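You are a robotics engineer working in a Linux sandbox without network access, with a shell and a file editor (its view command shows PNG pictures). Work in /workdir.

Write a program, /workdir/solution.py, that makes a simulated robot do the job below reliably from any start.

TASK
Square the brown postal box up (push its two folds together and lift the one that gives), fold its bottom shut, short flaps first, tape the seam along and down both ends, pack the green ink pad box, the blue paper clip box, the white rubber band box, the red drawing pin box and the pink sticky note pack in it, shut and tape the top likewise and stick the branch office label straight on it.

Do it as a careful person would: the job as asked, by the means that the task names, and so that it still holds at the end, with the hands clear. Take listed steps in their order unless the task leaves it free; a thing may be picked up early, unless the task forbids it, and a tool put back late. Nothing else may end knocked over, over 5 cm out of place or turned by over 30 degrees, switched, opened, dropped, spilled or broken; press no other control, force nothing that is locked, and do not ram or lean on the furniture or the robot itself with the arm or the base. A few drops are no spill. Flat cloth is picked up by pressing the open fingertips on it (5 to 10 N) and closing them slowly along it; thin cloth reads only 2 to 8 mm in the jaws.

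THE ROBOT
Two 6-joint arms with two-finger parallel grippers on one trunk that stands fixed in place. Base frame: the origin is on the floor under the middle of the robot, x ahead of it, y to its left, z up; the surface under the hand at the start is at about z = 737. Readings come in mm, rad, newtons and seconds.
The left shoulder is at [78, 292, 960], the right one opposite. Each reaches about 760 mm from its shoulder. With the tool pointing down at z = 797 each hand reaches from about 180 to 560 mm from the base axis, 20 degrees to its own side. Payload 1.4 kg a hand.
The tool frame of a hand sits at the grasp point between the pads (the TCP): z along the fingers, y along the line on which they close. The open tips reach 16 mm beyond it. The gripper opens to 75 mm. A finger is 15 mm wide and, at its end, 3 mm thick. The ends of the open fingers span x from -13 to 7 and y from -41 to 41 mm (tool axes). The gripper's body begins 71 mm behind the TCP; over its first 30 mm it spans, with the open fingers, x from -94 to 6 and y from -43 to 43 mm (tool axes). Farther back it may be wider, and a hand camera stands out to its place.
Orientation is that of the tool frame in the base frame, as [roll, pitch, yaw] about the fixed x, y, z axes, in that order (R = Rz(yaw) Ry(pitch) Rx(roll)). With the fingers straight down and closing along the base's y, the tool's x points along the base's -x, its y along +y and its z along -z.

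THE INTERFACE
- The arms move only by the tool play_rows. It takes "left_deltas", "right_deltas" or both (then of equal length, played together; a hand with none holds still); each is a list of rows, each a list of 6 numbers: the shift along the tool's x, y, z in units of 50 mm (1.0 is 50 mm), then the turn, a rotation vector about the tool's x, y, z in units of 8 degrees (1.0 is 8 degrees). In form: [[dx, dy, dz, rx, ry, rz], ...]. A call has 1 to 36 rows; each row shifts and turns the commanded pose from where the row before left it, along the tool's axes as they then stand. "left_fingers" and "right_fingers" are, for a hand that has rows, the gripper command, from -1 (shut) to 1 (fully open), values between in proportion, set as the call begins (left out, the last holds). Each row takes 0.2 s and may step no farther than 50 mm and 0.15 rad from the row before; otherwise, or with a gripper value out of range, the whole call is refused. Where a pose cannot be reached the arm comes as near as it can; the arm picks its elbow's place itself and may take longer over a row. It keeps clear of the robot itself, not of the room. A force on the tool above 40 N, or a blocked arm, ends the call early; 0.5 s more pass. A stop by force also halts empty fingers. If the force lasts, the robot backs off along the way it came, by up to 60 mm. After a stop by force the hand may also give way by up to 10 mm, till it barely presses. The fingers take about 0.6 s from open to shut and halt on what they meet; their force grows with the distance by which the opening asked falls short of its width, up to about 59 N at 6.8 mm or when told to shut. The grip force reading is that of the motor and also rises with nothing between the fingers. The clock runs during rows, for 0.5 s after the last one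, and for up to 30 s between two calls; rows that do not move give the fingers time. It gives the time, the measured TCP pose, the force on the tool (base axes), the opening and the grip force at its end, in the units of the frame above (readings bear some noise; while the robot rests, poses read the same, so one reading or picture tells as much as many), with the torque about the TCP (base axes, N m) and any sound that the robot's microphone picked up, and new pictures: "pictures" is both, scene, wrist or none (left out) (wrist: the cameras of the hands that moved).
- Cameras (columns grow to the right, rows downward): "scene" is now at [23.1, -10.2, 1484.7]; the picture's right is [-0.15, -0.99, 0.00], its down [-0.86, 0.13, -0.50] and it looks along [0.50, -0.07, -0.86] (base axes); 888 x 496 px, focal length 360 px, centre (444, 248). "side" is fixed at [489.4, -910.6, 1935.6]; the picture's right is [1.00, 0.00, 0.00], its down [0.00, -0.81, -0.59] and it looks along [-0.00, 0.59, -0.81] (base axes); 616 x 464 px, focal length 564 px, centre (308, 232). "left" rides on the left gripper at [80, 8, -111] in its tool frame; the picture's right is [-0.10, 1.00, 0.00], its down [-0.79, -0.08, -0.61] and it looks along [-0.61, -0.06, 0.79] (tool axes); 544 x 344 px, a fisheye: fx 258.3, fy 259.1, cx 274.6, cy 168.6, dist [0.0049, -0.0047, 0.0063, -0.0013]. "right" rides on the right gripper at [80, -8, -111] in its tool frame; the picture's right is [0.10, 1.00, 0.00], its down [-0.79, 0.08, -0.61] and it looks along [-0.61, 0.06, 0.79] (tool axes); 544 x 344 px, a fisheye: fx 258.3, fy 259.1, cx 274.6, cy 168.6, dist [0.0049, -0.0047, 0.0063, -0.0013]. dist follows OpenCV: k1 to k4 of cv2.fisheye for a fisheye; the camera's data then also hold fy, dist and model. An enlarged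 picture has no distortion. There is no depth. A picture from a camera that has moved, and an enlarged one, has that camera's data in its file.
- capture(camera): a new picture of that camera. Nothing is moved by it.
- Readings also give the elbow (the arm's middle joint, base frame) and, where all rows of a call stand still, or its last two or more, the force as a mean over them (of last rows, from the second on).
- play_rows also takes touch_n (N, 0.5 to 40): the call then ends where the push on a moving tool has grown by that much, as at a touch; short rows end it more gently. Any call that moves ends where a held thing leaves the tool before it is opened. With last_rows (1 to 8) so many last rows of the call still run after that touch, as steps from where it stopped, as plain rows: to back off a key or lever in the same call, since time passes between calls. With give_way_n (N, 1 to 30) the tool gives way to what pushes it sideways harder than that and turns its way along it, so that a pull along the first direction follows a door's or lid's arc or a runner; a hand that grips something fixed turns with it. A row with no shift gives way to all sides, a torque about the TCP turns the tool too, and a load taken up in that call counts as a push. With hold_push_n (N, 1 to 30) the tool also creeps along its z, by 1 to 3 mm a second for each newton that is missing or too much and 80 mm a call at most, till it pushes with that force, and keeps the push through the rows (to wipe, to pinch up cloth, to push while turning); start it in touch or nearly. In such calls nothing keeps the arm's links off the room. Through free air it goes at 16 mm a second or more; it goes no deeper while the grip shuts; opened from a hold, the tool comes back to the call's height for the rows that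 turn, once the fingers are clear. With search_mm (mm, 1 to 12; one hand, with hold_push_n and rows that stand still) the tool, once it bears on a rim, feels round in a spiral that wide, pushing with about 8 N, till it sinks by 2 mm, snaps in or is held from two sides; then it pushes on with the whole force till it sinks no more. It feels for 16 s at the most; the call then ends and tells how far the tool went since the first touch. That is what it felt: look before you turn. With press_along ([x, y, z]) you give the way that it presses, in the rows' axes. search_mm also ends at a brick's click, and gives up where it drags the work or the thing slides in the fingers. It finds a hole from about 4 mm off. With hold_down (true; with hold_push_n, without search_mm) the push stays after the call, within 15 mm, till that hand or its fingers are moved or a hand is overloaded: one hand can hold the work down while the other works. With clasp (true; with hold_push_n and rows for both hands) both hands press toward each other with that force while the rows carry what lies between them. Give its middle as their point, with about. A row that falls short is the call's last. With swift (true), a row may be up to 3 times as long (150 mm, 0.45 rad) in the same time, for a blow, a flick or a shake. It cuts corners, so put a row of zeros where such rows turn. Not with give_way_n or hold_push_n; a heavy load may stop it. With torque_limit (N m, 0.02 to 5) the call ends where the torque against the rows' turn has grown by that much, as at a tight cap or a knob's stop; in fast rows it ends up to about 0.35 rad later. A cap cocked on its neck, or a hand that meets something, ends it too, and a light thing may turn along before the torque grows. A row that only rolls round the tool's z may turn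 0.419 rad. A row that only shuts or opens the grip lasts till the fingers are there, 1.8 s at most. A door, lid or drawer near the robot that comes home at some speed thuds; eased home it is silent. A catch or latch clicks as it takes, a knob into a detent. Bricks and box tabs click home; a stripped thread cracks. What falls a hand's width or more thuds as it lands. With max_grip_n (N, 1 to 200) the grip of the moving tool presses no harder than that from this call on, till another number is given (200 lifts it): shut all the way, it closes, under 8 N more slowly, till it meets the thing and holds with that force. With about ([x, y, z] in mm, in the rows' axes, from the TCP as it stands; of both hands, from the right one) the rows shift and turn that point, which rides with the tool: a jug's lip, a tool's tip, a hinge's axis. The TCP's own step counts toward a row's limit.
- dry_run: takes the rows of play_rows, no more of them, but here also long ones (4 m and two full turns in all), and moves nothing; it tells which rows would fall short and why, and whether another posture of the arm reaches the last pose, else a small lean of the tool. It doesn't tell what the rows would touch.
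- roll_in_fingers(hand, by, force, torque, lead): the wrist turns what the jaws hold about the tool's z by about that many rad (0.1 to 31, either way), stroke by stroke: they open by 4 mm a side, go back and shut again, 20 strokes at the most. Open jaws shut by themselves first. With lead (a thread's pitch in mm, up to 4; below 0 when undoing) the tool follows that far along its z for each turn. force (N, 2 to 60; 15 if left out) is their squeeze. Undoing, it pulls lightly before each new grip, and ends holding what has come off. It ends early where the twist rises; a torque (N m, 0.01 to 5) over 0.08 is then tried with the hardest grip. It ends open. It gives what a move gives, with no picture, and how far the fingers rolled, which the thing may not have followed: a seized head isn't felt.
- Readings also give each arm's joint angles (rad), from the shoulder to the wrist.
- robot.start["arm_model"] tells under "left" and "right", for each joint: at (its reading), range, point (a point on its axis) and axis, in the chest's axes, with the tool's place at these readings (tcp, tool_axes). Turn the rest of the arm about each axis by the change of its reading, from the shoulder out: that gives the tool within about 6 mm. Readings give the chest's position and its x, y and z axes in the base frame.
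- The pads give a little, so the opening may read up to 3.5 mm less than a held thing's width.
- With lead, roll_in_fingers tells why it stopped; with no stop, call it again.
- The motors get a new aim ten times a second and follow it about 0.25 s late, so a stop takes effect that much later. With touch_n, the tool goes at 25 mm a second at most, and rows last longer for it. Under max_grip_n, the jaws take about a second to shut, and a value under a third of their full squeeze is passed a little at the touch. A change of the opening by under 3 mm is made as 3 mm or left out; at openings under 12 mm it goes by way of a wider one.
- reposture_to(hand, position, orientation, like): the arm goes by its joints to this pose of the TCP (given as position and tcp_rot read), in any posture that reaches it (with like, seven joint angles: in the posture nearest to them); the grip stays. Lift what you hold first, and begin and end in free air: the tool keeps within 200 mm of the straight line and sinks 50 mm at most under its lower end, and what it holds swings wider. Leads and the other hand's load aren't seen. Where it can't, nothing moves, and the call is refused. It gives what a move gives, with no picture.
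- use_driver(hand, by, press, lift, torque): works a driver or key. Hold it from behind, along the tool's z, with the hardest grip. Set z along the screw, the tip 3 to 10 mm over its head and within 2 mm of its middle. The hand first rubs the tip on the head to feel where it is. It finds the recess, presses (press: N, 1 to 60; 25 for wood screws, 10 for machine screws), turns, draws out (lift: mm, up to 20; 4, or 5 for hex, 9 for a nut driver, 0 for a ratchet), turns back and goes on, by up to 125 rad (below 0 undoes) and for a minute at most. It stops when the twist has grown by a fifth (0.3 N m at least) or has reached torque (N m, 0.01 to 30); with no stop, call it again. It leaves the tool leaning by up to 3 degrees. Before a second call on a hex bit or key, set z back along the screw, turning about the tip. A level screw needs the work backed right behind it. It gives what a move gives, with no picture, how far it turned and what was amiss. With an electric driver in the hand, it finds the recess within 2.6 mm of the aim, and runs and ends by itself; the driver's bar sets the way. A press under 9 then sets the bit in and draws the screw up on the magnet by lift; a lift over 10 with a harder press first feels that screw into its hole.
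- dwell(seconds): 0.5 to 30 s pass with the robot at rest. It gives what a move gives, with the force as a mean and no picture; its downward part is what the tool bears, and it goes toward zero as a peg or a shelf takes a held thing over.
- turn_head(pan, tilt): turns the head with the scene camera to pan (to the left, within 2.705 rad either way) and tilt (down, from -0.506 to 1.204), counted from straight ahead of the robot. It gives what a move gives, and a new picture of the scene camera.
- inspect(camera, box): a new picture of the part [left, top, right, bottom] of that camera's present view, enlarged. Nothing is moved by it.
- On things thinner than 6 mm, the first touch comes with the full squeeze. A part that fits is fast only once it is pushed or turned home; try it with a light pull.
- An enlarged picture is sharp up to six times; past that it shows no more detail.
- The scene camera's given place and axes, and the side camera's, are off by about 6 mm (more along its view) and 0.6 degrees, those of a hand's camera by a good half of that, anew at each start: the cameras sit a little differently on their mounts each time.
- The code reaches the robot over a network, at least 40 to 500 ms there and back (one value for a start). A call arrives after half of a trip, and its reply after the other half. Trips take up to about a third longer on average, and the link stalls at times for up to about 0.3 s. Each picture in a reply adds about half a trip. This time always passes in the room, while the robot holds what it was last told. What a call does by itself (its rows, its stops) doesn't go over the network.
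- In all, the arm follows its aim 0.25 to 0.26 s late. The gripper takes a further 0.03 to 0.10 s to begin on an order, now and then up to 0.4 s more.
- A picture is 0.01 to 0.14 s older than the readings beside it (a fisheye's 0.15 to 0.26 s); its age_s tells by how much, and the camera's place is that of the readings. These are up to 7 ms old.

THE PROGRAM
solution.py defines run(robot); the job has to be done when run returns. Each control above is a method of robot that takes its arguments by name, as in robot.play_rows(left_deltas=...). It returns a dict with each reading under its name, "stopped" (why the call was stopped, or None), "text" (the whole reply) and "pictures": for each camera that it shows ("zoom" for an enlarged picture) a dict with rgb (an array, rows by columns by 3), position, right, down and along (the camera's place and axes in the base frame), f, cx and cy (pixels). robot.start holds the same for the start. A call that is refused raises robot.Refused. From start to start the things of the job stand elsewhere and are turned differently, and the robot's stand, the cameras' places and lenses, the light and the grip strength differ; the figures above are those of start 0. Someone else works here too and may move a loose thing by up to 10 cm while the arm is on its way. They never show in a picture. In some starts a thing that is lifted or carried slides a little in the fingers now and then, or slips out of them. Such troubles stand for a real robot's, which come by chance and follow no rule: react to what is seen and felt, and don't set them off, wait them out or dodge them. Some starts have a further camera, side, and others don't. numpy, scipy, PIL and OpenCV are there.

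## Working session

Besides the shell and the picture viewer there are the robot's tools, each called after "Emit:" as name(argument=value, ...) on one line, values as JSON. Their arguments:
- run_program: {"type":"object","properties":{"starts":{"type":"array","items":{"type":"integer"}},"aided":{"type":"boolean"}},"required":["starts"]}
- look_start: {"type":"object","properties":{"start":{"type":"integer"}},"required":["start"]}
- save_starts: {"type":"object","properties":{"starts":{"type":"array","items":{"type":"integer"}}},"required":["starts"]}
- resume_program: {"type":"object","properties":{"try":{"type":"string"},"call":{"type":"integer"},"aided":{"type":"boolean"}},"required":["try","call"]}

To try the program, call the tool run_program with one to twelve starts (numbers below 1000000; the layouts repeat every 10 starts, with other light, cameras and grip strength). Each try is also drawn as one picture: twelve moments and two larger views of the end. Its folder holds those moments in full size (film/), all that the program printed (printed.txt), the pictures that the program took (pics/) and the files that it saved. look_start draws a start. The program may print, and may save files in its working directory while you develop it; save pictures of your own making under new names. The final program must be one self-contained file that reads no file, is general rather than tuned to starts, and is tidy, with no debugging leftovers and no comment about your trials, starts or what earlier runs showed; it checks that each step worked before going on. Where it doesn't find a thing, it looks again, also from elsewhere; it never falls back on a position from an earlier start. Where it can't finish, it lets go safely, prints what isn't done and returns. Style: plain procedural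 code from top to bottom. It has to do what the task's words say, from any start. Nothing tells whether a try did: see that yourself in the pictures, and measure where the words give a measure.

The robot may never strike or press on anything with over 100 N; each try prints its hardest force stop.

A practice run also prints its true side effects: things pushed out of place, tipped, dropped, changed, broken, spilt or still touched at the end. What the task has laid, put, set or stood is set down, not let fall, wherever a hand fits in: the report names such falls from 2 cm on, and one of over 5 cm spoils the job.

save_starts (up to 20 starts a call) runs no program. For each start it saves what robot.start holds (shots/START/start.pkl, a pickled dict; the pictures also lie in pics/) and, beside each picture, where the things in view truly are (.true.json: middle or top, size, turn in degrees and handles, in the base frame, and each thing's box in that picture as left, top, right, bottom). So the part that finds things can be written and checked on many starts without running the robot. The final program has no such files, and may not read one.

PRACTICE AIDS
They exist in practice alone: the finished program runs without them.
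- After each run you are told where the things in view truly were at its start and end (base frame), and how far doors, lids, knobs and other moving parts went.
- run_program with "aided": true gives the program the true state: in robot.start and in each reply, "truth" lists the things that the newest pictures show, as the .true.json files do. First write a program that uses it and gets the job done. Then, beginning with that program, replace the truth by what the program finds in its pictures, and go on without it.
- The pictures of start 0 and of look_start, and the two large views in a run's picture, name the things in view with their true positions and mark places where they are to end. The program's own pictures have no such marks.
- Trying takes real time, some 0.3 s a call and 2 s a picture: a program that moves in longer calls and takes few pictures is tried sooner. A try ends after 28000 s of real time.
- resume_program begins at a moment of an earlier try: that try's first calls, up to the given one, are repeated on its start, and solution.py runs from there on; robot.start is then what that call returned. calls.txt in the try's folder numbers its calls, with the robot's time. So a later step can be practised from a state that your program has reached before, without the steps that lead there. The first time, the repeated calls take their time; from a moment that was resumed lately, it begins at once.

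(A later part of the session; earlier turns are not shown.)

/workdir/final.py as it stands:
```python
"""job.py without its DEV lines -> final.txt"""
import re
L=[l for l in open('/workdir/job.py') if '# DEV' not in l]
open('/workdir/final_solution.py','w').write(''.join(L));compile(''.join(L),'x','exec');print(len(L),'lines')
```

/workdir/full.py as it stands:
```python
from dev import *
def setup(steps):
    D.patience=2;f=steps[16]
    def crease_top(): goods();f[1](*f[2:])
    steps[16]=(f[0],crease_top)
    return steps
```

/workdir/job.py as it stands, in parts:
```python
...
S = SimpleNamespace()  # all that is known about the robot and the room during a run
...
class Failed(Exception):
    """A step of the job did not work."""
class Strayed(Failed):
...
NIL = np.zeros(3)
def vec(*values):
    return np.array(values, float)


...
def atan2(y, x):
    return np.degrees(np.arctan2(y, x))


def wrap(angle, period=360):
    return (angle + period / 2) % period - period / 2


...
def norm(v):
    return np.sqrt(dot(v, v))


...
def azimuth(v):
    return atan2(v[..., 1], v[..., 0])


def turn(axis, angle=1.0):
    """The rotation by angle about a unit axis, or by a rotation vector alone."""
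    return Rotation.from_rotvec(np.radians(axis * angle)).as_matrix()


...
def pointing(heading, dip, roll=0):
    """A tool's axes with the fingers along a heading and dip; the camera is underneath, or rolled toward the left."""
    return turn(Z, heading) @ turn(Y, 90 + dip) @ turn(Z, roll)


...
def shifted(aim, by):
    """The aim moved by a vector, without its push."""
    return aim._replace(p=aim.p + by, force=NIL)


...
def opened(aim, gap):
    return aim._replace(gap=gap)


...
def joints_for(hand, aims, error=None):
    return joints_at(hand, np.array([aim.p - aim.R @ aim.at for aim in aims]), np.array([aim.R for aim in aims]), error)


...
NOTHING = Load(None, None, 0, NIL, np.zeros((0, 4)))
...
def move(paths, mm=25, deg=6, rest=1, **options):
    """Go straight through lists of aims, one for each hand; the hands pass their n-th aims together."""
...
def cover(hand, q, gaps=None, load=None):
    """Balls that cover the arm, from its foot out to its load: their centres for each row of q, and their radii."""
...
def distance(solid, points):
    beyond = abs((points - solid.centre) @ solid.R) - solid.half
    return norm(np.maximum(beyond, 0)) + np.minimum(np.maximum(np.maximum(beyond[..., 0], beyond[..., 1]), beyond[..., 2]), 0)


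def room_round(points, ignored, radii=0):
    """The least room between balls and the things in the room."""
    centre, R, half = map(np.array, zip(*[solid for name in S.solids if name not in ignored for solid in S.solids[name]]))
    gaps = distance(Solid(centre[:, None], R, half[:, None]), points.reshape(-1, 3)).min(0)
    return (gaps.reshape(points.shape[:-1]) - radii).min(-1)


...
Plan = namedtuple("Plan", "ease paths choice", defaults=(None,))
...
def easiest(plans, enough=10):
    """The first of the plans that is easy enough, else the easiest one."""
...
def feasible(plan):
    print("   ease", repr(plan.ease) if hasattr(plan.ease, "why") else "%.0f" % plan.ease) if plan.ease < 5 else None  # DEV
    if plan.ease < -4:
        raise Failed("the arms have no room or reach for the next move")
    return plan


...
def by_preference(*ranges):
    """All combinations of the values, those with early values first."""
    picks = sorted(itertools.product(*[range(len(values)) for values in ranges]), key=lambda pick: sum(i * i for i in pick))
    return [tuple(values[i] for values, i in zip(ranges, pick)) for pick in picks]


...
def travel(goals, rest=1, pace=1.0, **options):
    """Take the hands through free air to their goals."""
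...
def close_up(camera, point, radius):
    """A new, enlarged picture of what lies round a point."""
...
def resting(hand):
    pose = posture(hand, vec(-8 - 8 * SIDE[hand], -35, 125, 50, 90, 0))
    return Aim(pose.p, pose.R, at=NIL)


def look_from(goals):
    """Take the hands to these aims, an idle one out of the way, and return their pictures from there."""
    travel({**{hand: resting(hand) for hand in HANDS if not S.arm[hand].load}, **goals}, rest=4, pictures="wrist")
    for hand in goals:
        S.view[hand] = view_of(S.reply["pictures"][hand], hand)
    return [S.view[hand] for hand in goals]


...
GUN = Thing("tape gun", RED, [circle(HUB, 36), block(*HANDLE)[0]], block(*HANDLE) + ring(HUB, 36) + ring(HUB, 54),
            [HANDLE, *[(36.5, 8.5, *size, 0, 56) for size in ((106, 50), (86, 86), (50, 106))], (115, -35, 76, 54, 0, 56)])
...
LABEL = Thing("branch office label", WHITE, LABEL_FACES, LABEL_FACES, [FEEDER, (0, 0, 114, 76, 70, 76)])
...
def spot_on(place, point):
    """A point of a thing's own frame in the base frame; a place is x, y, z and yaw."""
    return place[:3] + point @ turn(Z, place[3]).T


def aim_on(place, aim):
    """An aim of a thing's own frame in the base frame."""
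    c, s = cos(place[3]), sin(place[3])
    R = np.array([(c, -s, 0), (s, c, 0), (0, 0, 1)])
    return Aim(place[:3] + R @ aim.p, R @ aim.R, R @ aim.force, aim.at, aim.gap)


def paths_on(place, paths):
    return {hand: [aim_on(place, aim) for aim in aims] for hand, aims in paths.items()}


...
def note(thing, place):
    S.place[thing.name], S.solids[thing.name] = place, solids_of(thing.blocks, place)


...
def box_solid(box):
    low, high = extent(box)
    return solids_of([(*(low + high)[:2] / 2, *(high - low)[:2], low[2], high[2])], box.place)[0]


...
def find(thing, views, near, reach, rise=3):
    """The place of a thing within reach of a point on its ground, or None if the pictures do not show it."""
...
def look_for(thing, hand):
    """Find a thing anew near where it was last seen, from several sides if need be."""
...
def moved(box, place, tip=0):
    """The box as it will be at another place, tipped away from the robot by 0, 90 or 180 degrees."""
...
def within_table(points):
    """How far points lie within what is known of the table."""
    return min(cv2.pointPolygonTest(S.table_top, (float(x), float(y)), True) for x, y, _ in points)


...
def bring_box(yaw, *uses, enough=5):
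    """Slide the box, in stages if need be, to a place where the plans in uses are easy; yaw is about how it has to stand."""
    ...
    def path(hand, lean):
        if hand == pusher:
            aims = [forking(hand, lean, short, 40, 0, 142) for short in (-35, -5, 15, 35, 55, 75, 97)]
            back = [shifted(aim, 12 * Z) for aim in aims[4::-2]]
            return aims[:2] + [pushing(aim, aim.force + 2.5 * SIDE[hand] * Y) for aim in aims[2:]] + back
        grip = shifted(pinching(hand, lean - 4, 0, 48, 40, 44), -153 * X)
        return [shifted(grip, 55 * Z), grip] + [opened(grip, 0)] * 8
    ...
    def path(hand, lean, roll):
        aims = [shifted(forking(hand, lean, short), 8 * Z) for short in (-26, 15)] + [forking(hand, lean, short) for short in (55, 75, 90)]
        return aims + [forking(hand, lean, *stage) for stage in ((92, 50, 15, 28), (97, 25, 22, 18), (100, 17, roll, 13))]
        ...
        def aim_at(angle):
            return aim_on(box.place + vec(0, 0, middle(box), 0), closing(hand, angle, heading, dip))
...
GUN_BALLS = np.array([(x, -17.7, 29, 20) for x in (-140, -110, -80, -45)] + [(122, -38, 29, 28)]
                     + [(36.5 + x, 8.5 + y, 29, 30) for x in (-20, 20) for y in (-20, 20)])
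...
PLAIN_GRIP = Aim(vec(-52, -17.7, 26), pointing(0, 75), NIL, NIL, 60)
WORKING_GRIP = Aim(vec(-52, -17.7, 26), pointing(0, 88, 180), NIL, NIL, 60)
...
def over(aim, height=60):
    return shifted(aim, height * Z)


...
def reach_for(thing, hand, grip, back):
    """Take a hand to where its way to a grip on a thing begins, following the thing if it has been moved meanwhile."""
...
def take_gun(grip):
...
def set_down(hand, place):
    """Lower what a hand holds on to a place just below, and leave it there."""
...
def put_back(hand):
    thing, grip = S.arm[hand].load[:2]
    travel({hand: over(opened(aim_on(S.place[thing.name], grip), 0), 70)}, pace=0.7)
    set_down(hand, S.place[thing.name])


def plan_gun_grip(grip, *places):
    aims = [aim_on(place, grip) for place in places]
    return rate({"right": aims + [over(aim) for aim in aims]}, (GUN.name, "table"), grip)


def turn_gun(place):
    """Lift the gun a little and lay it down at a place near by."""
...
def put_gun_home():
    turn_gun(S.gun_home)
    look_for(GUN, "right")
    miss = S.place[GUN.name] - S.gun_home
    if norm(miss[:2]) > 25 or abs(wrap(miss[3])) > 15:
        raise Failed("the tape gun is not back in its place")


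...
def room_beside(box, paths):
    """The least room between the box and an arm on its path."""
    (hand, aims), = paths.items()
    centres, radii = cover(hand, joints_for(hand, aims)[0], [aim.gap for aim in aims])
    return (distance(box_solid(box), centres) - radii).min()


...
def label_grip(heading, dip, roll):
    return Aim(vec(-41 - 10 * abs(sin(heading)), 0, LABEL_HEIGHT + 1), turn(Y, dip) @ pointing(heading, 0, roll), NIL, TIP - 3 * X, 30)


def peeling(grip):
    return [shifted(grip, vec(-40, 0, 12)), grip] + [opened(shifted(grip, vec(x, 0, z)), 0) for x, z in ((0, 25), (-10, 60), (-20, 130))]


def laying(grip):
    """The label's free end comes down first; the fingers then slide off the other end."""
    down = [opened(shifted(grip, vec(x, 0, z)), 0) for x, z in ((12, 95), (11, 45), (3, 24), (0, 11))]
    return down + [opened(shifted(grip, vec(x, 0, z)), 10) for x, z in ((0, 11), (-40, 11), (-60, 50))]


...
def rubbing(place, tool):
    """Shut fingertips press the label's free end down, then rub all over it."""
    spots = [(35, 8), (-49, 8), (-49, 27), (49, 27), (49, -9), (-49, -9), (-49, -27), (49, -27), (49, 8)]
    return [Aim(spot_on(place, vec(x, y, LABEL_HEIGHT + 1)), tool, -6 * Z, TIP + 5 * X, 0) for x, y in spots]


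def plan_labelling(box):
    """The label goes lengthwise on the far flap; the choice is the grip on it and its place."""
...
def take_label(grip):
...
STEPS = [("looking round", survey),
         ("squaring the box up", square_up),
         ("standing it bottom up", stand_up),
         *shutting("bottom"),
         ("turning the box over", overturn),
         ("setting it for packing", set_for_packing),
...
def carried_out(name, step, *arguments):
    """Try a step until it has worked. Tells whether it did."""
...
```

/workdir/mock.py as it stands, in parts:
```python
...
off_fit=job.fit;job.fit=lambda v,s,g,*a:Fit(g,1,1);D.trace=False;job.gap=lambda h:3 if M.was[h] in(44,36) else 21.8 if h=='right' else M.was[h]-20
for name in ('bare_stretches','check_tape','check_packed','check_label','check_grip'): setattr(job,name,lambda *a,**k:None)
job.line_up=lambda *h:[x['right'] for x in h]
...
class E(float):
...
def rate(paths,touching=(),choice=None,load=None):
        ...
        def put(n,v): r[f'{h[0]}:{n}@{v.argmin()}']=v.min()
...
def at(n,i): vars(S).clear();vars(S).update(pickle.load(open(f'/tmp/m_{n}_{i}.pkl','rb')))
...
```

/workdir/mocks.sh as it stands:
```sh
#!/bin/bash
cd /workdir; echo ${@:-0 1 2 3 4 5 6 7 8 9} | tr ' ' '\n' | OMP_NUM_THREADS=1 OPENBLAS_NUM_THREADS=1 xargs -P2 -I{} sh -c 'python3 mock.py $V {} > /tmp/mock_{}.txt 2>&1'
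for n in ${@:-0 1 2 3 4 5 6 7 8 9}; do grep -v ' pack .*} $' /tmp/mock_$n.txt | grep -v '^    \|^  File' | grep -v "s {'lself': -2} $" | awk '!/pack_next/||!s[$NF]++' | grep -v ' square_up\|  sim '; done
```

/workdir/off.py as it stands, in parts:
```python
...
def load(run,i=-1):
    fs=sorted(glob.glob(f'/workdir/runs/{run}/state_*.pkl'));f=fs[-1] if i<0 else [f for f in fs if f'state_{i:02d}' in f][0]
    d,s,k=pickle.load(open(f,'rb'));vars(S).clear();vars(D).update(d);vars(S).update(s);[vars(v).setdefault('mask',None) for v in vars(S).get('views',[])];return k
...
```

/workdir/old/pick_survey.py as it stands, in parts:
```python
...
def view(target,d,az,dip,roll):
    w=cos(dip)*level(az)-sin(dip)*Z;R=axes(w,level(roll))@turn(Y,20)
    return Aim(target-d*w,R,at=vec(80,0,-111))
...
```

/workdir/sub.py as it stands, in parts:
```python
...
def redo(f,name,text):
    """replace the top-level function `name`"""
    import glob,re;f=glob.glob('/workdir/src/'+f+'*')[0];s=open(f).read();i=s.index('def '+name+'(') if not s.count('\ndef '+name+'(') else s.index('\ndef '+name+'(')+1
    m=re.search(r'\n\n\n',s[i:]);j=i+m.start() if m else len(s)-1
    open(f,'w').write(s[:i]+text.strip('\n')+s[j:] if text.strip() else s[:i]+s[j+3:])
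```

```bash
cd /workdir && cat > t.py <<'EOF'
from mock import *
for n in (0,2,3,6,7,8):
    at(n,23);box=S.box;print(n,box.place,S.place[LABEL.name])
    for way in(90,-90):
      R=[]
      for style in by_preference((0, -15, 15, -30, 30, -42, 42), (24, 32,45), (90, -90)):
        grip, place = label_grip(*style), np.r_[spot_on(box.place, vec(31, 0, 95 - LABEL_HEIGHT)), box.place[3] + way]
        pick = rate(paths_on(S.place[LABEL.name], {"right": peeling(grip)}), (LABEL.name, "box"));put = rate(paths_on(place, {"right": laying(grip)}), ("box",))
        R.append((min(pick.ease,put.ease),style,pick.ease,put.ease,put,place))
      R.sort(key=lambda r:-r[0]);put,place=R[0][4:]
      rubs = (rubbing(place, pointing(*pose)) for pose in by_preference((-60, -30, -90, 0, -120, 30), (55, 42, 30)))
      rub = easiest(rate({"left": aims, "right": put.paths["right"][3:4] + [resting("right")] * (len(aims) - 1)}, ("box",)) for aims in rubs)
      print('  ',way,*[r[1:4] for r in R[:3]],repr(rub.ease))
EOF
python3 t.py
```

```text
0 [419.  -74.6 736.   39.1] [ 359. -502.  736.   15.]
   90 ((-30, 45, 90), 10r:rob@0, 17rreach@6) ((-42, 45, 90), 1rq3+@0, 24rq5-@6) ((-42, 32, 90), 0rq4-@1, 14rq5-@6) 22lreach@6
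   -90 ((30, 24, -90), -19rq6+@2, 11rq5+@6) ((42, 32, -90), -23rq4+@4, 19rq5+@6) ((0, 24, 90), 13r:rob@1, -24rq4+@6) 13rq5+@0
2 [435.1 118.3 748.   75.8] [ 580. -300.  748.   38.]
   90 ((-42, 32, -90), 9rq6-@0, -41rq6+@0) ((-42, 45, -90), 3rq6-@0, -41rq6+@0) ((-42, 24, -90), 4rq4-@0, -47rreach@6) -19lq4+@6
   -90 ((30, 24, 90), -10rq4+@4, -10rq6+@6) ((30, 32, 90), -17rq4+@4, -18rq6+@6) ((0, 24, -90), -7rq6-@0, -22rreach@6) -4rq6+@0
3 [433.7 142.8 750.   80.6] [ 406. -366.  750.  -10.]
   90 ((-42, 45, -90), 9r:tap@1, -42rreach@6) ((-42, 32, -90), 0r:tap@1, -55rreach@6) ((-42, 24, -90), -4r:tap@1, -64rreach@6) -18lq4+@6
   -90 ((30, 45, -90), 4rq3+@0, 32rreach@0) ((42, 24, 90), 8rq5-@0, 0rq6+@6) ((15, 45, -90), -1rq3+@0, 0rreach@0) 36rq4+@1
6 [451.9 -49.1 742.   46.1] [ 492. -503.  742.    0.]
   90 ((-42, 45, 90), 17rq3+@0, 14rreach@6) ((-42, 32, 90), 11rq3+@0, 4rreach@6) ((-42, 24, 90), -3rq4-@0, 0rreach@6) 17lreach@6
   -90 ((15, 24, -90), -8rq6-@0, 6rreach@6) ((15, 32, -90), -11rq6-@0, 10rreach@6) ((15, 45, -90), -13rq6-@0, 14rreach@6) 13rq5+@0
7 [418.  -81.1 730.   41. ] [ 344. -509.  730.   15.]
   90 ((-42, 45, 90), 1rq3+@0, 23rq5-@6) ((-30, 45, 90), -2r:rob@0, 13rreach@6) ((-42, 32, 90), -6r:rob@0, 13rq5-@6) 22lreach@6
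   -90 ((30, 24, -90), -16rq6+@2, 11rq5+@6) ((42, 32, -90), -24rq4+@4, 20rq5+@6) ((0, 24, 90), 14rq5-@3, -25rq6-@0) 14rq5+@0
8 [420.2 -83.1 734.   40. ] [ 320. -496.  734.   -9.]
   90 ((-30, 45, 90), -9rq3+@0, 14rreach@6) ((-42, 45, 90), -16rq3+@0, 24rq5-@6) ((-15, 45, 90), 2rq3+@0, -16rreach@6) 19lreach@6
   -90 ((0, 45, -90), -18rq6-@0, -18rq4+@6) ((42, 24, -90), -23rq6+@2, 14rq5+@6) ((0, 24, 90), -6r:rob@1, -24rq6-@0) -16lreach@7
```

```bash
cd /workdir && ./ed <<'EOF'
redo('80','label_grip','''def label_grip(heading, roll, dip):
    point = vec(-41 - min(abs(heading) / 6, 7), -20 * sin(heading) ** 3, LABEL_HEIGHT + 1)
    return Aim(point, turn(Y, dip) @ pointing(heading, 0, roll), NIL, TIP - 3 * X, 30)


def dip_of(grip):
    """By how much a grip bends the label's end up."""
    return np.degrees(np.arccos(abs(grip.R[2, 1])))
''')
redo('80','laying','''def laying(grip):
    """The label's free end comes down first; the fingers then slide off the other end."""
    slopes = np.linspace(dip_of(grip) + 14, dip_of(grip) / 3.5, 3)
    down = [opened(shifted(grip, vec(96 * (1 - cos(slope)), 0, 96 * sin(slope))), 0) for slope in slopes]
    return [over(down[0], 35), *down] + [opened(shifted(down[-1], vec(x, 0, z)), 10) for x, z in ((0, 0), (-32, 0), (-36, 25))]
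''')
sub('80','atan2(-grip.R[2, 2], grip.R[0, 2])','dip_of(grip)')
sub('80','[shifted(grip, vec(-40, 0, 12)), grip]','[shifted(grip, vec(-32, 0, 12)), grip]')
redo('80','plan_labelling','''def plan_labelling(box):
    """The label goes lengthwise on the far flap. The choice is its place, and the grips in taking and in laying it."""
    def picking(grip):
        plan = rate(paths_on(S.place[LABEL.name], {"right": peeling(grip)}), (LABEL.name, "box"), grip)
        return plan._replace(ease=min(plan.ease, room_beside(box, plan.paths)))

    def putting(grip, place):
        plan = rate(paths_on(place, {"right": laying(grip)}), ("box",), (place, grip))
        return plan._replace(ease=min(plan.ease, room_beside(box, plan.paths) + 12))

    def plan(*style):
        grips = [label_grip(*style, dip) for dip in (24, 34, 45)]
        places = [np.r_[spot_on(box.place, vec(31, 0, 95 - LABEL_HEIGHT)), box.place[3] + way] for way in (90, -90)]
        pick, put = easiest(map(picking, grips)), easiest(itertools.starmap(putting, itertools.product(grips, places)))
        if min(pick.ease, put.ease) < -4:
            return Plan(min(pick.ease, put.ease), {})
        rubs = (rubbing(put.choice[0], pointing(*pose)) for pose in by_preference((-60, -30, -90, 0, -120, 30), (55, 42, 30)))
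        rub = easiest(rate({"left": aims, "right": put.paths["right"][3:4] + [resting("right")] * (len(aims) - 1)}, ("box",)) for aims in rubs)
        S.style = style, dip_of(pick.choice), dip_of(put.choice[1]), put.choice[0][3] - box.place[3]  # DEV
        return Plan(min(pick.ease, put.ease, rub.ease), {**rub.paths, **put.paths}, (pick.choice, *put.choice))
    # Coming from the side, the fingers' broad backs have to face away from the feeder.
    styles = itertools.product((0, -15, 15, -30, 30, -42, 42, -56, 56, -70, 70), (90, -90))
    return easiest(plan(heading, roll) for heading, roll in styles if heading * roll < 45 * 90)
''')
sub('80','''    _, paths, (grip, place) = feasible(plan_labelling(S.box))
    take_label(grip)
''','''    _, paths, (first_grip, place, grip) = feasible(plan_labelling(S.box))
    print("   style", S.style)  # DEV
    take_label(first_grip)
''')
sub('80','bring_box(S.box.place[3], plan_labelling)','bring_box(S.box.place[3], plan_labelling, enough=1)')
sub('70','''room = min(room, rate({"right": grips + [over(grip) for grip in grips]}, (GUN.name, "table")).ease, 10)''','''room = min(room, rate({"right": grips + [over(grip) for grip in grips]}, (GUN.name, "table")).ease - 10, 10)''')
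EOF
cat > t.py <<'EOF'
from mock import *
for n in range(10):
    at(n,23);t=time.time();print(n,S.box.place,S.place[LABEL.name],repr(plan_labelling(S.box).ease),np.round(np.hstack(getattr(S,'style',[0]))),'%.1fs'%(time.time()-t),end=' | ')
    p=S.place[LABEL.name].copy()
    for d in(-50,-25,25,50): job.note(LABEL,p+vec(30,-20,0,d));print(repr(plan_labelling(S.box).ease),end=' ')
    print()
EOF
python3 t.py
```

```text
0 [419.  -74.6 736.   39.1] [ 359. -502.  736.   15.] 10rq5-@1 [-30.  90.  45.  24.  90.] 0.1s | 10rq6+@0 4rq3+@0 10rq5-@1 10rq5-@1 
1 [551.4  15.8 744.   61.4] [ 605. -331.  744.   16.] 5lreach@3 [-70.  90.  45.  45.  90.] 0.2s | np.float64(15.955794485353962) np.float64(15.955794485353962) -7r:tap@1 12rreach@6 
2 [435.1 118.3 748.   75.8] [ 580. -300.  748.   38.] -9r:tap@1 [0] 0.2s | np.float64(16.706909927126148) 13rq6-@0 np.float64(13.327921612585087) np.float64(13.327921612585087) 
3 [433.7 142.8 750.   80.6] [ 406. -366.  750.  -10.] 4rq6-@0 [ 42.  90.  34.  24. -90.] 0.2s | np.float64(16.706909927130923) 10rq3+@0 -2rq4+@4 -19rq6+@6 
4 [532.7  73.3 730.   60.7] [ 691. -254.  730.    7.] 10lreach@3 [ 30. -90.  24.  24. -90.] 0.1s | 10lreach@3 10lreach@3 -10rq3-@0 10lreach@6 
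5 [431.6 -44.4 732.   43.8] [ 471. -401.  732.   33.] 12rreach@6 [-30.  90.  24.  45.  90.] 0.1s | 11rq3+@0 10rq3+@0 12rreach@6 11rreach@4 
6 [451.9 -49.1 742.   46.1] [ 492. -503.  742.    0.] 13rq3+@0 [-42.  90.  34.  34.  90.] 0.1s | 13rq5+@5 13rq5+@5 15rq5-@6 15rq5-@6 
7 [418.  -81.1 730.   41. ] [ 344. -509.  730.   15.] 1r:rob@0 [-42.  90.  45.  34.  90.] 0.2s | 8rq6-@0 2rq3+@0 12rq5-@0 10rq4+@4 
8 [420.2 -83.1 734.   40. ] [ 320. -496.  734.   -9.] -1rq3+@0 [-70.  90.  45.  34.  90.] 0.2s | 4rq3+@0 2rq3+@0 6r:rob@0 11rq5-@0 
9 [474.3 -41.6 739.   48.8] [ 451. -566.  739.   10.] 9rreach@6 [-56.  90.  45.  34.  90.] 0.2s | 13rq5+@6 9rreach@6 11rq4-@1 11lreach@6 
```

```bash
cd /workdir && ./ed <<'EOF'
sub('64','[shifted(aim, -back * aim.R[:, 2]) for back in (5, 85)]','[shifted(aim, rise * Z - back * aim.R[:, 2]) for back, rise in ((5, 0), (58, 0), (68, 22))]')
redo('70','gun_rest','''def gun_room(place, *grips):
    """The room that the gun has at a place, and the hand in these grips on it."""
    balls = spot_on(place, GUN_BALLS[:, :3])
    room = min(room_round(balls, (GUN.name,), GUN_BALLS[:, 3] + 6), within_table(balls[3:]) + 30, 10)
    return min([room] + [plan_gun_grip(grip, place).ease - 10 for grip in grips if room > -4])


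def gun_rest():
    """A place near its own at which the gun lies turned for the working grip, out of the box's way."""
    home = S.gun_home

    def plan(x, y, spin):
        place = home + vec(0, 0, 0, spin)
        place[:3] += spot_on(home, PLAIN_GRIP.p + vec(x, y, 0)) - spot_on(place, PLAIN_GRIP.p)
        apart = norm(spot_on(place, GUN_BALLS[:, :3]) - S.home[:3]).min()
        return Plan(gun_room(place, PLAIN_GRIP, WORKING_GRIP) + apart / 40 - 5, {}, place)
    choices = itertools.product(range(-100, 161, 20), range(-140, 41, 20), range(0, 141, 10))
    return feasible(easiest(itertools.starmap(plan, choices), np.inf)).choice


def free_place(near):
    """A place for the gun in the hand, as near to this one as the other things now allow."""
    places = [near + vec(x, y, 0, spin) for x, y, spin in by_preference(*[(0, 12, -12, 26, -26)] * 2, (0, 10, -10, 20, -20))]
    return easiest((Plan(gun_room(place, S.arm["right"].load.grip), {}, place) for place in places), enough=-3).choice


def check_feeder():
    """The label's feeder stands next to the gun; see whether it has been moved."""
    last = S.place[LABEL.name]
    place = find(LABEL, [S.view["right"], close_up("scene", last[:3], 240)], last[:3], 130)
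    if place is not None:
        note(LABEL, place)
''')
sub('55','''            if thing is LABEL:  # which end overhangs is told by how it lay before
                place[3] = last[3] + wrap(place[3] - last[3], 180)
''','')
sub('55','''    print("   find",''','''    if thing is LABEL:  # which end overhangs is told by how it lay before
        before = S.place.get(LABEL.name, np.zeros(4))[3]
        place[3] = before + wrap(place[3] - before, 180)
    print("   find",''')
sub('55','''    S.home, S.gun_home = np.r_[spot_on(S.box.place, -75 * Y), S.box.place[3]], S.place[GUN.name]''','''    S.home, S.gun_home = np.r_[spot_on(S.box.place, -75 * Y), S.box.place[3]], None''')
sub('70','''    aim = reach_for(GUN, "right", grip, 70 * Z)
''','''    aim = reach_for(GUN, "right", grip, 70 * Z)
    check_feeder()
    if S.gun_home is None:
        S.gun_home = S.place[GUN.name]
''')
redo('70','put_back','''def put_back(hand):
    thing, grip = S.arm[hand].load[:2]
    place = free_place(S.place[GUN.name]) if thing is GUN else S.place[thing.name]
    travel({hand: over(opened(aim_on(place, grip), 0), 70)}, pace=0.7)
    set_down(hand, place)
''')
redo('70','turn_gun','''def turn_gun(place):
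    """Lift the gun a little, or over what is in the way, and lay it down at a place near by."""
    start, grip = S.place[GUN.name], S.arm["right"].load.grip
    lift = 15 if min(gun_room(start + (place - start) * share) for share in (0.25, 0.5, 0.75)) > -4 else 95
    move({"right": [over(S.arm["right"].aim, lift)]}, mm=8)
    move({"right": [over(opened(aim_on(place, grip), 0), lift)]}, mm=12, deg=5)
    set_down("right", place)
''')
redo('70','put_gun_home','''def put_gun_home():
    take_gun(easiest(plan_gun_grip(grip, S.place[GUN.name], S.gun_home) for grip in (PLAIN_GRIP, WORKING_GRIP)).choice)
    turn_gun(free_place(S.gun_home))
    look_for(GUN, "right")
    miss = S.place[GUN.name] - S.gun_home
    if norm(miss[:2]) > 45 or abs(wrap(miss[3])) > 26:
        raise Failed("the tape gun is not back in its place")
''')
sub('70','''        turn_gun(gun_rest())
''','''        take_gun(PLAIN_GRIP)
        turn_gun(gun_rest())
''')
sub('70','''        views = look_from({hand: aim_on(expected, shifted(grip, back))})
''','''        if joints_for(hand, [aim_on(expected, grip)])[1][0] < -6:
            raise Failed(f"the {thing.name} now lies out of this grip's reach")
        views = look_from({hand: aim_on(expected, shifted(grip, back))})
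''')
sub('90','''    to_do = list(STEPS)
    while to_do and carried_out(*to_do[0]):
        del to_do[0]
''','''    undone, stuck = [], False
    for name, step, *arguments in STEPS:
        if stuck or not carried_out(name, step, *arguments):
            undone.append(name)
            stuck = stuck or step is not put_gun_home
''')
sub('90','''"; ".join(name for name, *_ in to_do) + "." if to_do else''','''"; ".join(undone) + "." if undone else''')
EOF
./mocks.sh | grep -v "{'r:branch': -[3-6]} $"; python3 final.py; sed -i 's/patience=2/patience=4/' full.py; cp full.py exp.py
(for i in $(seq 12); do sleep 240; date; top -bn1 | head -12 | tail -9; done > /tmp/top.txt 2>&1 &)
```

```text
L 0 [417. -60. 736.  -9.]
Traceback (most recent call last):
AttributeError: 'types.SimpleNamespace' object has no attribute 'view'
L 1 [568. 119. 744.  25.]
  5 fold_near_flap [-123  -41  -18] 1s {'rq3': -10} 
Traceback (most recent call last):
AttributeError: 'types.SimpleNamespace' object has no attribute 'view'
L 2 [469. 143. 748.  14.]
  5 fold_near_flap [-66 -73 -14] 1s {'rq3': -10} 
Traceback (most recent call last):
AttributeError: 'types.SimpleNamespace' object has no attribute 'view'
L 3 [478.  71. 750. -12.]
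  5 fold_near_flap [-56 -67   4] 1s {'rq3': -10} 
Traceback (most recent call last):
AttributeError: 'types.SimpleNamespace' object has no attribute 'view'
L 4 [556. 168. 730.  10.]
  5 fold_near_flap [-108  -73    1] 1s {'rq3': -10} 
  7 turn_for_taping [-46 -76  54] 12s  3edge
Traceback (most recent call last):
AttributeError: 'types.SimpleNamespace' object has no attribute 'view'
L 5 [402.  53. 732.   7.]
  7 turn_for_taping [ 19 -85  61] 9s  4lq5-@3 4rq3+@4
Traceback (most recent call last):
AttributeError: 'types.SimpleNamespace' object has no attribute 'view'
L 6 [457. -46. 742.   3.]
Traceback (most recent call last):
AttributeError: 'types.SimpleNamespace' object has no attribute 'view'
L 7 [441. -59. 730. -15.]
Traceback (most recent call last):
AttributeError: 'types.SimpleNamespace' object has no attribute 'view'
L 8 [458. -89. 734. -21.]
Traceback (most recent call last):
AttributeError: 'types.SimpleNamespace' object has no attribute 'view'
L 9 [ 481. -118.  739.   -4.]
Traceback (most recent call last):
AttributeError: 'types.SimpleNamespace' object has no attribute 'view'
2214 lines
```

```bash
cd /workdir && ./ed <<'EOF'
sub('64','''            return move({pusher: [shifted(aim_at(90), rise * Z) for rise in (0, 75)]}, mm=10)''','''            return move({pusher: leaving(aim_at(90))}, mm=10)''')
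sub('64','[shifted(aims[4], rise * Z) for rise in (0, 75)]','leaving(aims[4])')
sub('64','''def plan_on(''','''def leaving(aim):
    """The way off a flap that springs back."""
    return [shifted(aim, NIL), shifted(aim, -75 * aim.R[:, 2])]


def plan_on(''')
EOF
sed -i "s/'check_grip')/'check_feeder')/" mock.py; ./mocks.sh | grep -v "{'r:branch': -[3-6]} $"; python3 final.py
```

```text
L 0 [417. -60. 736.  -9.]
  8 tape_seam [ 11 -16  55] 1s {'r:branch': -14} FAILED the tape gun now lie @take_gun -2
L 1 [568. 119. 744.  25.]
  8 tape_seam [-91 -28  48] 3s {'rq3': -10} -1
  16 crease_short_flap [ -98 -121  -28] 3s {'l:box': -29} 
L 2 [469. 143. 748.  14.]
  8 tape_seam [-20 -59  58] 1s  FAILED the tape gun now lie @take_gun -2
L 3 [478.  71. 750. -12.]
  8 tape_seam [-31  12  81] 2s {'r:branch': -21} FAILED the tape gun now lie @take_gun -2
L 4 [556. 168. 730.  10.]
  7 turn_for_taping [-46 -76  54] 13s  3edge
  8 tape_seam [-46 -76  54] 1s  FAILED the tape gun now lie @take_gun -1
L 5 [402.  53. 732.   7.]
  7 turn_for_taping [ 19 -85  61] 10s  4lq5-@3 4rq3+@4
  8 tape_seam [ 19 -85  61] 3s {'r:branch': -10, 'rq6': -6} -2
  16 crease_short_flap [ 61 -95  -7] 5s {'l:box': -55} 
  18 fold_near_flap [ 61 -95  -7] 1s {'r:branch': -9} 
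  21 tape_seam [ 30 -97  37] 0s  FAILED the tape gun now lie @take_gun 
L 6 [457. -46. 742.   3.]
  8 tape_seam [ 0  0 46] 3s  -1
  16 crease_short_flap [-64  57   7] 1s  3l:rob@0
  17 crease_short_flap [-64  57   7] 0s  3l:rob@0
  18 fold_near_flap [-64  57   7] 1s  3l:rob@0
L 7 [441. -59. 730. -15.]
  8 tape_seam [ 0  0 62] 3s {'rq6': -7} -2
  10 set_for_packing [-35   6  19] 1s  3lreach@1
  11 pack_next [-35   6  19] 0s  3lreach@1
  14 pack_next [-35   6  19] 0s  4lreach@2
  22 put_gun_home [-23 -22  56] 0s  FAILED the tape gun now lie @take_gun 
L 8 [458. -89. 734. -21.]
  8 tape_seam [-1  5 66] 2s {'r:branch': -25, 'rq6': -3} -3
  16 crease_short_flap [-11  -3  18] 1s {'l:box': -25} 
  21 tape_seam [-38   6  61] 2s {'r:branch': -25, 'rq6': -3} -3
  22 put_gun_home [-38   6  61] 0s {'r:branch': -22} 
  23 stick_label [-25 -16  90] 10s  FAILED the arms have no roo @lay_label,bring_box,next_stage -15l:rob@7
L 9 [ 481. -118.  739.   -4.]
  8 tape_seam [-11  -3  53] 2s {'r:branch': -11} FAILED the tape gun now lie @take_gun -2
2219 lines
```

```bash
cd /workdir && ./ed <<'EOF'
redo('75','room_beside','''def room_beside(solid, paths):
    """The least room between a solid and an empty hand and its arm on their path."""
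    (hand, aims), = paths.items()
    centres, radii = cover(hand, joints_for(hand, aims)[0], [aim.gap for aim in aims], NOTHING)
    return (distance(solid, centres) - radii)[:, 4:].min()
''')
sub('75','room_beside(box, ','room_beside(box_solid(box), ',0)
sub('80','room_beside(box, ','room_beside(box_solid(box), ',0)
redo('70','plan_gun_grip','''def plan_gun_grip(grip, *places):
    aims = [aim_on(place, grip) for place in places]
    plan = rate({"right": aims + [over(aim) for aim in aims]}, (GUN.name, "table"), grip, NOTHING)
    return plan._replace(ease=min(plan.ease, room_beside(S.solids["robot"][0], plan.paths) - 15))
''')
sub('70','''    return min([room] + [plan_gun_grip(grip, place).ease - 10 for grip in grips if room > -4])''','''    return min([room] + [plan_gun_grip(grip, place).ease if room > -4 else room - 20 for grip in grips])''')
EOF
./mocks.sh | grep -v "{'r:branch': -[3-6]} $"; python3 final.py
```

```text
L 0 [417. -60. 736.  -9.]
L 1 [568. 119. 744.  25.]
  8 tape_seam [-91 -28  48] 3s {'rq3': -10} 
  16 crease_short_flap [-86 -33 -24] 3s {'r:box': -6} 
  20 turn_for_taping [ -17 -103   36] 3s  4r:tap@1
L 2 [469. 143. 748.  14.]
  9 overturn [ 26 -79   4] 9s  4lq5-@11
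  16 crease_short_flap [ 26 -79 -17] 3s {'l:box': -21} 
  18 fold_near_flap [ 26 -79 -17] 1s {'r:branch': -11} 
  23 stick_label [-34 -25  62] 10s  FAILED the arms have no roo @lay_label,bring_box,next_stage -9l:rob@3
L 3 [478.  71. 750. -12.]
  20 turn_for_taping [-44  72  93] 8s  4rq6+@1
  23 stick_label [-44  72  93] 1s {'r:branch': -5} 4rq6-@0
L 4 [556. 168. 730.  10.]
  7 turn_for_taping [-46 -76  54] 13s  3edge
  16 crease_short_flap [-63 -91  -3] 5s {'l:box': -63} 
L 5 [402.  53. 732.   7.]
  7 turn_for_taping [ 19 -85  61] 10s  4lq5-@3 4rq3+@4
L 6 [457. -46. 742.   3.]
  16 crease_short_flap [-64  57   7] 1s  3l:rob@0
  17 crease_short_flap [-64  57   7] 0s  3l:rob@0
  18 fold_near_flap [-64  57   7] 1s  3l:rob@0
L 7 [441. -59. 730. -15.]
  10 set_for_packing [-35   6  19] 1s  3lreach@1
  11 pack_next [-35   6  19] 0s  3lreach@1
  14 pack_next [-35   6  19] 0s  4lreach@2
  23 stick_label [-23 -22  56] 1s {'r:branch': -5} 1r:rob@0
L 8 [458. -89. 734. -21.]
  23 stick_label [-25 -16  90] 9s  FAILED the arms have no roo @lay_label,bring_box,next_stage -15l:rob@7
L 9 [ 481. -118.  739.   -4.]
  16 crease_short_flap [-4 20 -3] 1s {'l:box': -22} 
2220 lines
```

```bash
cd /workdir && cat > t.py <<'EOF'
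from mock import *
for n in (2,8):
    at(n,23);box=S.box;print(n,box.place,S.place[LABEL.name],S.place[GUN.name])
    for h in(-85,-70,-56,-42,-15,15,42,56,70,85):
      print(h,end=': ')
      for roll in(90,-90):
        if h*roll>45*90: continue
        G=[label_grip(h,roll,d) for d in(24,34,45,56)]
        pk=[rate(paths_on(S.place[LABEL.name], {"right": peeling(g)}), (LABEL.name, "box")).ease for g in G]
        pt=max(rate(paths_on(np.r_[spot_on(box.place, vec(31, 0, 20)), box.place[3] + w], {"right": laying(g)}), ("box",)).ease for g in G for w in(90,-90))
        print(roll,repr(max(pk[:3])),repr(pk[3]),'put',int(pt),end=' | ')
      print()
EOF
python3 t.py
```

```text
2 [435.1 118.3 748.   75.8] [ 580. -300.  748.   38.] [ 536.7 -128.7  748.    14. ]
-85: 90 -26r:tap@1 -25r:tap@2 put 28 | 
-70: 90 -9r:tap@1 -26r:tap@1 put 23 | 
-56: 90 7r:tap@1 7r:tap@1 put -10 | 
-42: 90 30rq3+@0 37rq3+@0 put -37 | -90 9rq6-@0 0rq6-@0 put -39 | 
-15: 90 52rq3+@0 54rq4+@4 put -46 | -90 5rq6-@0 -7rq6-@0 put -58 | 
15: 90 23rq5-@0 7rreach@4 put -25 | -90 -31rq6-@0 -29rq6-@0 put 19 | 
42: 90 -34rreach@4 -39rreach@4 put 0 | -90 -35rq4+@4 -58rq6-@0 put 53 | 
56: -90 -55rq4+@4 -54rq6+@2 put 55 | 
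70: -90 -67rq4+@4 -65rq4+@4 put 35 | 
85: -90 -77rq4+@4 -80rreach@1 put 10 | 
8 [420.2 -83.1 734.   40. ] [ 320. -496.  734.   -9.] [ 370. -359.  734.  -10.]
-85: 90 -22rq6-@1 -51rq6-@1 put -6 | 
-70: 90 -1rq3+@0 4rq3+@0 put 27 | 
-56: 90 -14rq3+@0 -6rq3+@0 put 32 | 
-42: 90 -15rq3+@0 -5rq3+@0 put 34 | -90 -8rq3+@0 -2rq3+@0 put -58 | 
-15: 90 3rq3+@0 10rq3+@0 put 1 | -90 -10rq3+@0 -1rq3+@0 put -17 | 
15: 90 33rq5-@0 31rq4+@4 put -49 | -90 -39rq6-@0 -30rq6-@0 put 28 | 
42: 90 1rq4+@4 0rq4+@4 put -25 | -90 -22rq6+@2 -60rq6-@4 put 44 | 
56: -90 -20rq4+@4 -52rq6+@2 put 31 | 
70: -90 -32rq4+@4 -40rq6+@2 put 19 | 
85: -90 -44rq4+@4 -47rq4+@4 put -15 | 
```

```bash
cd /workdir && ./ed <<'EOF'
sub('80','(0, -15, 15, -30, 30, -42, 42, -56, 56, -70, 70)','sorted(range(-77, 78, 7), key=abs)')
sub('80','bring_box(S.box.place[3], plan_labelling, enough=1)','bring_box(azimuth(S.home) + 15, plan_labelling, enough=0)')
sub('80','(24, 34, 45)','(24, 34, 44, 52)')
EOF
./mocks.sh 2 8 | grep stick; python3 final.py; (for i in $(seq 12); do sleep 240; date; top -bn1 | head -12 | tail -9; done > /tmp/top.txt 2>&1 &)
```

```text
  23 stick_label [-15 -11  38] 2s {'r:branch': -7} 
  23 stick_label [-38   6  61] 1s {'r:branch': -4} 2rq3+@0
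2220 lines
```

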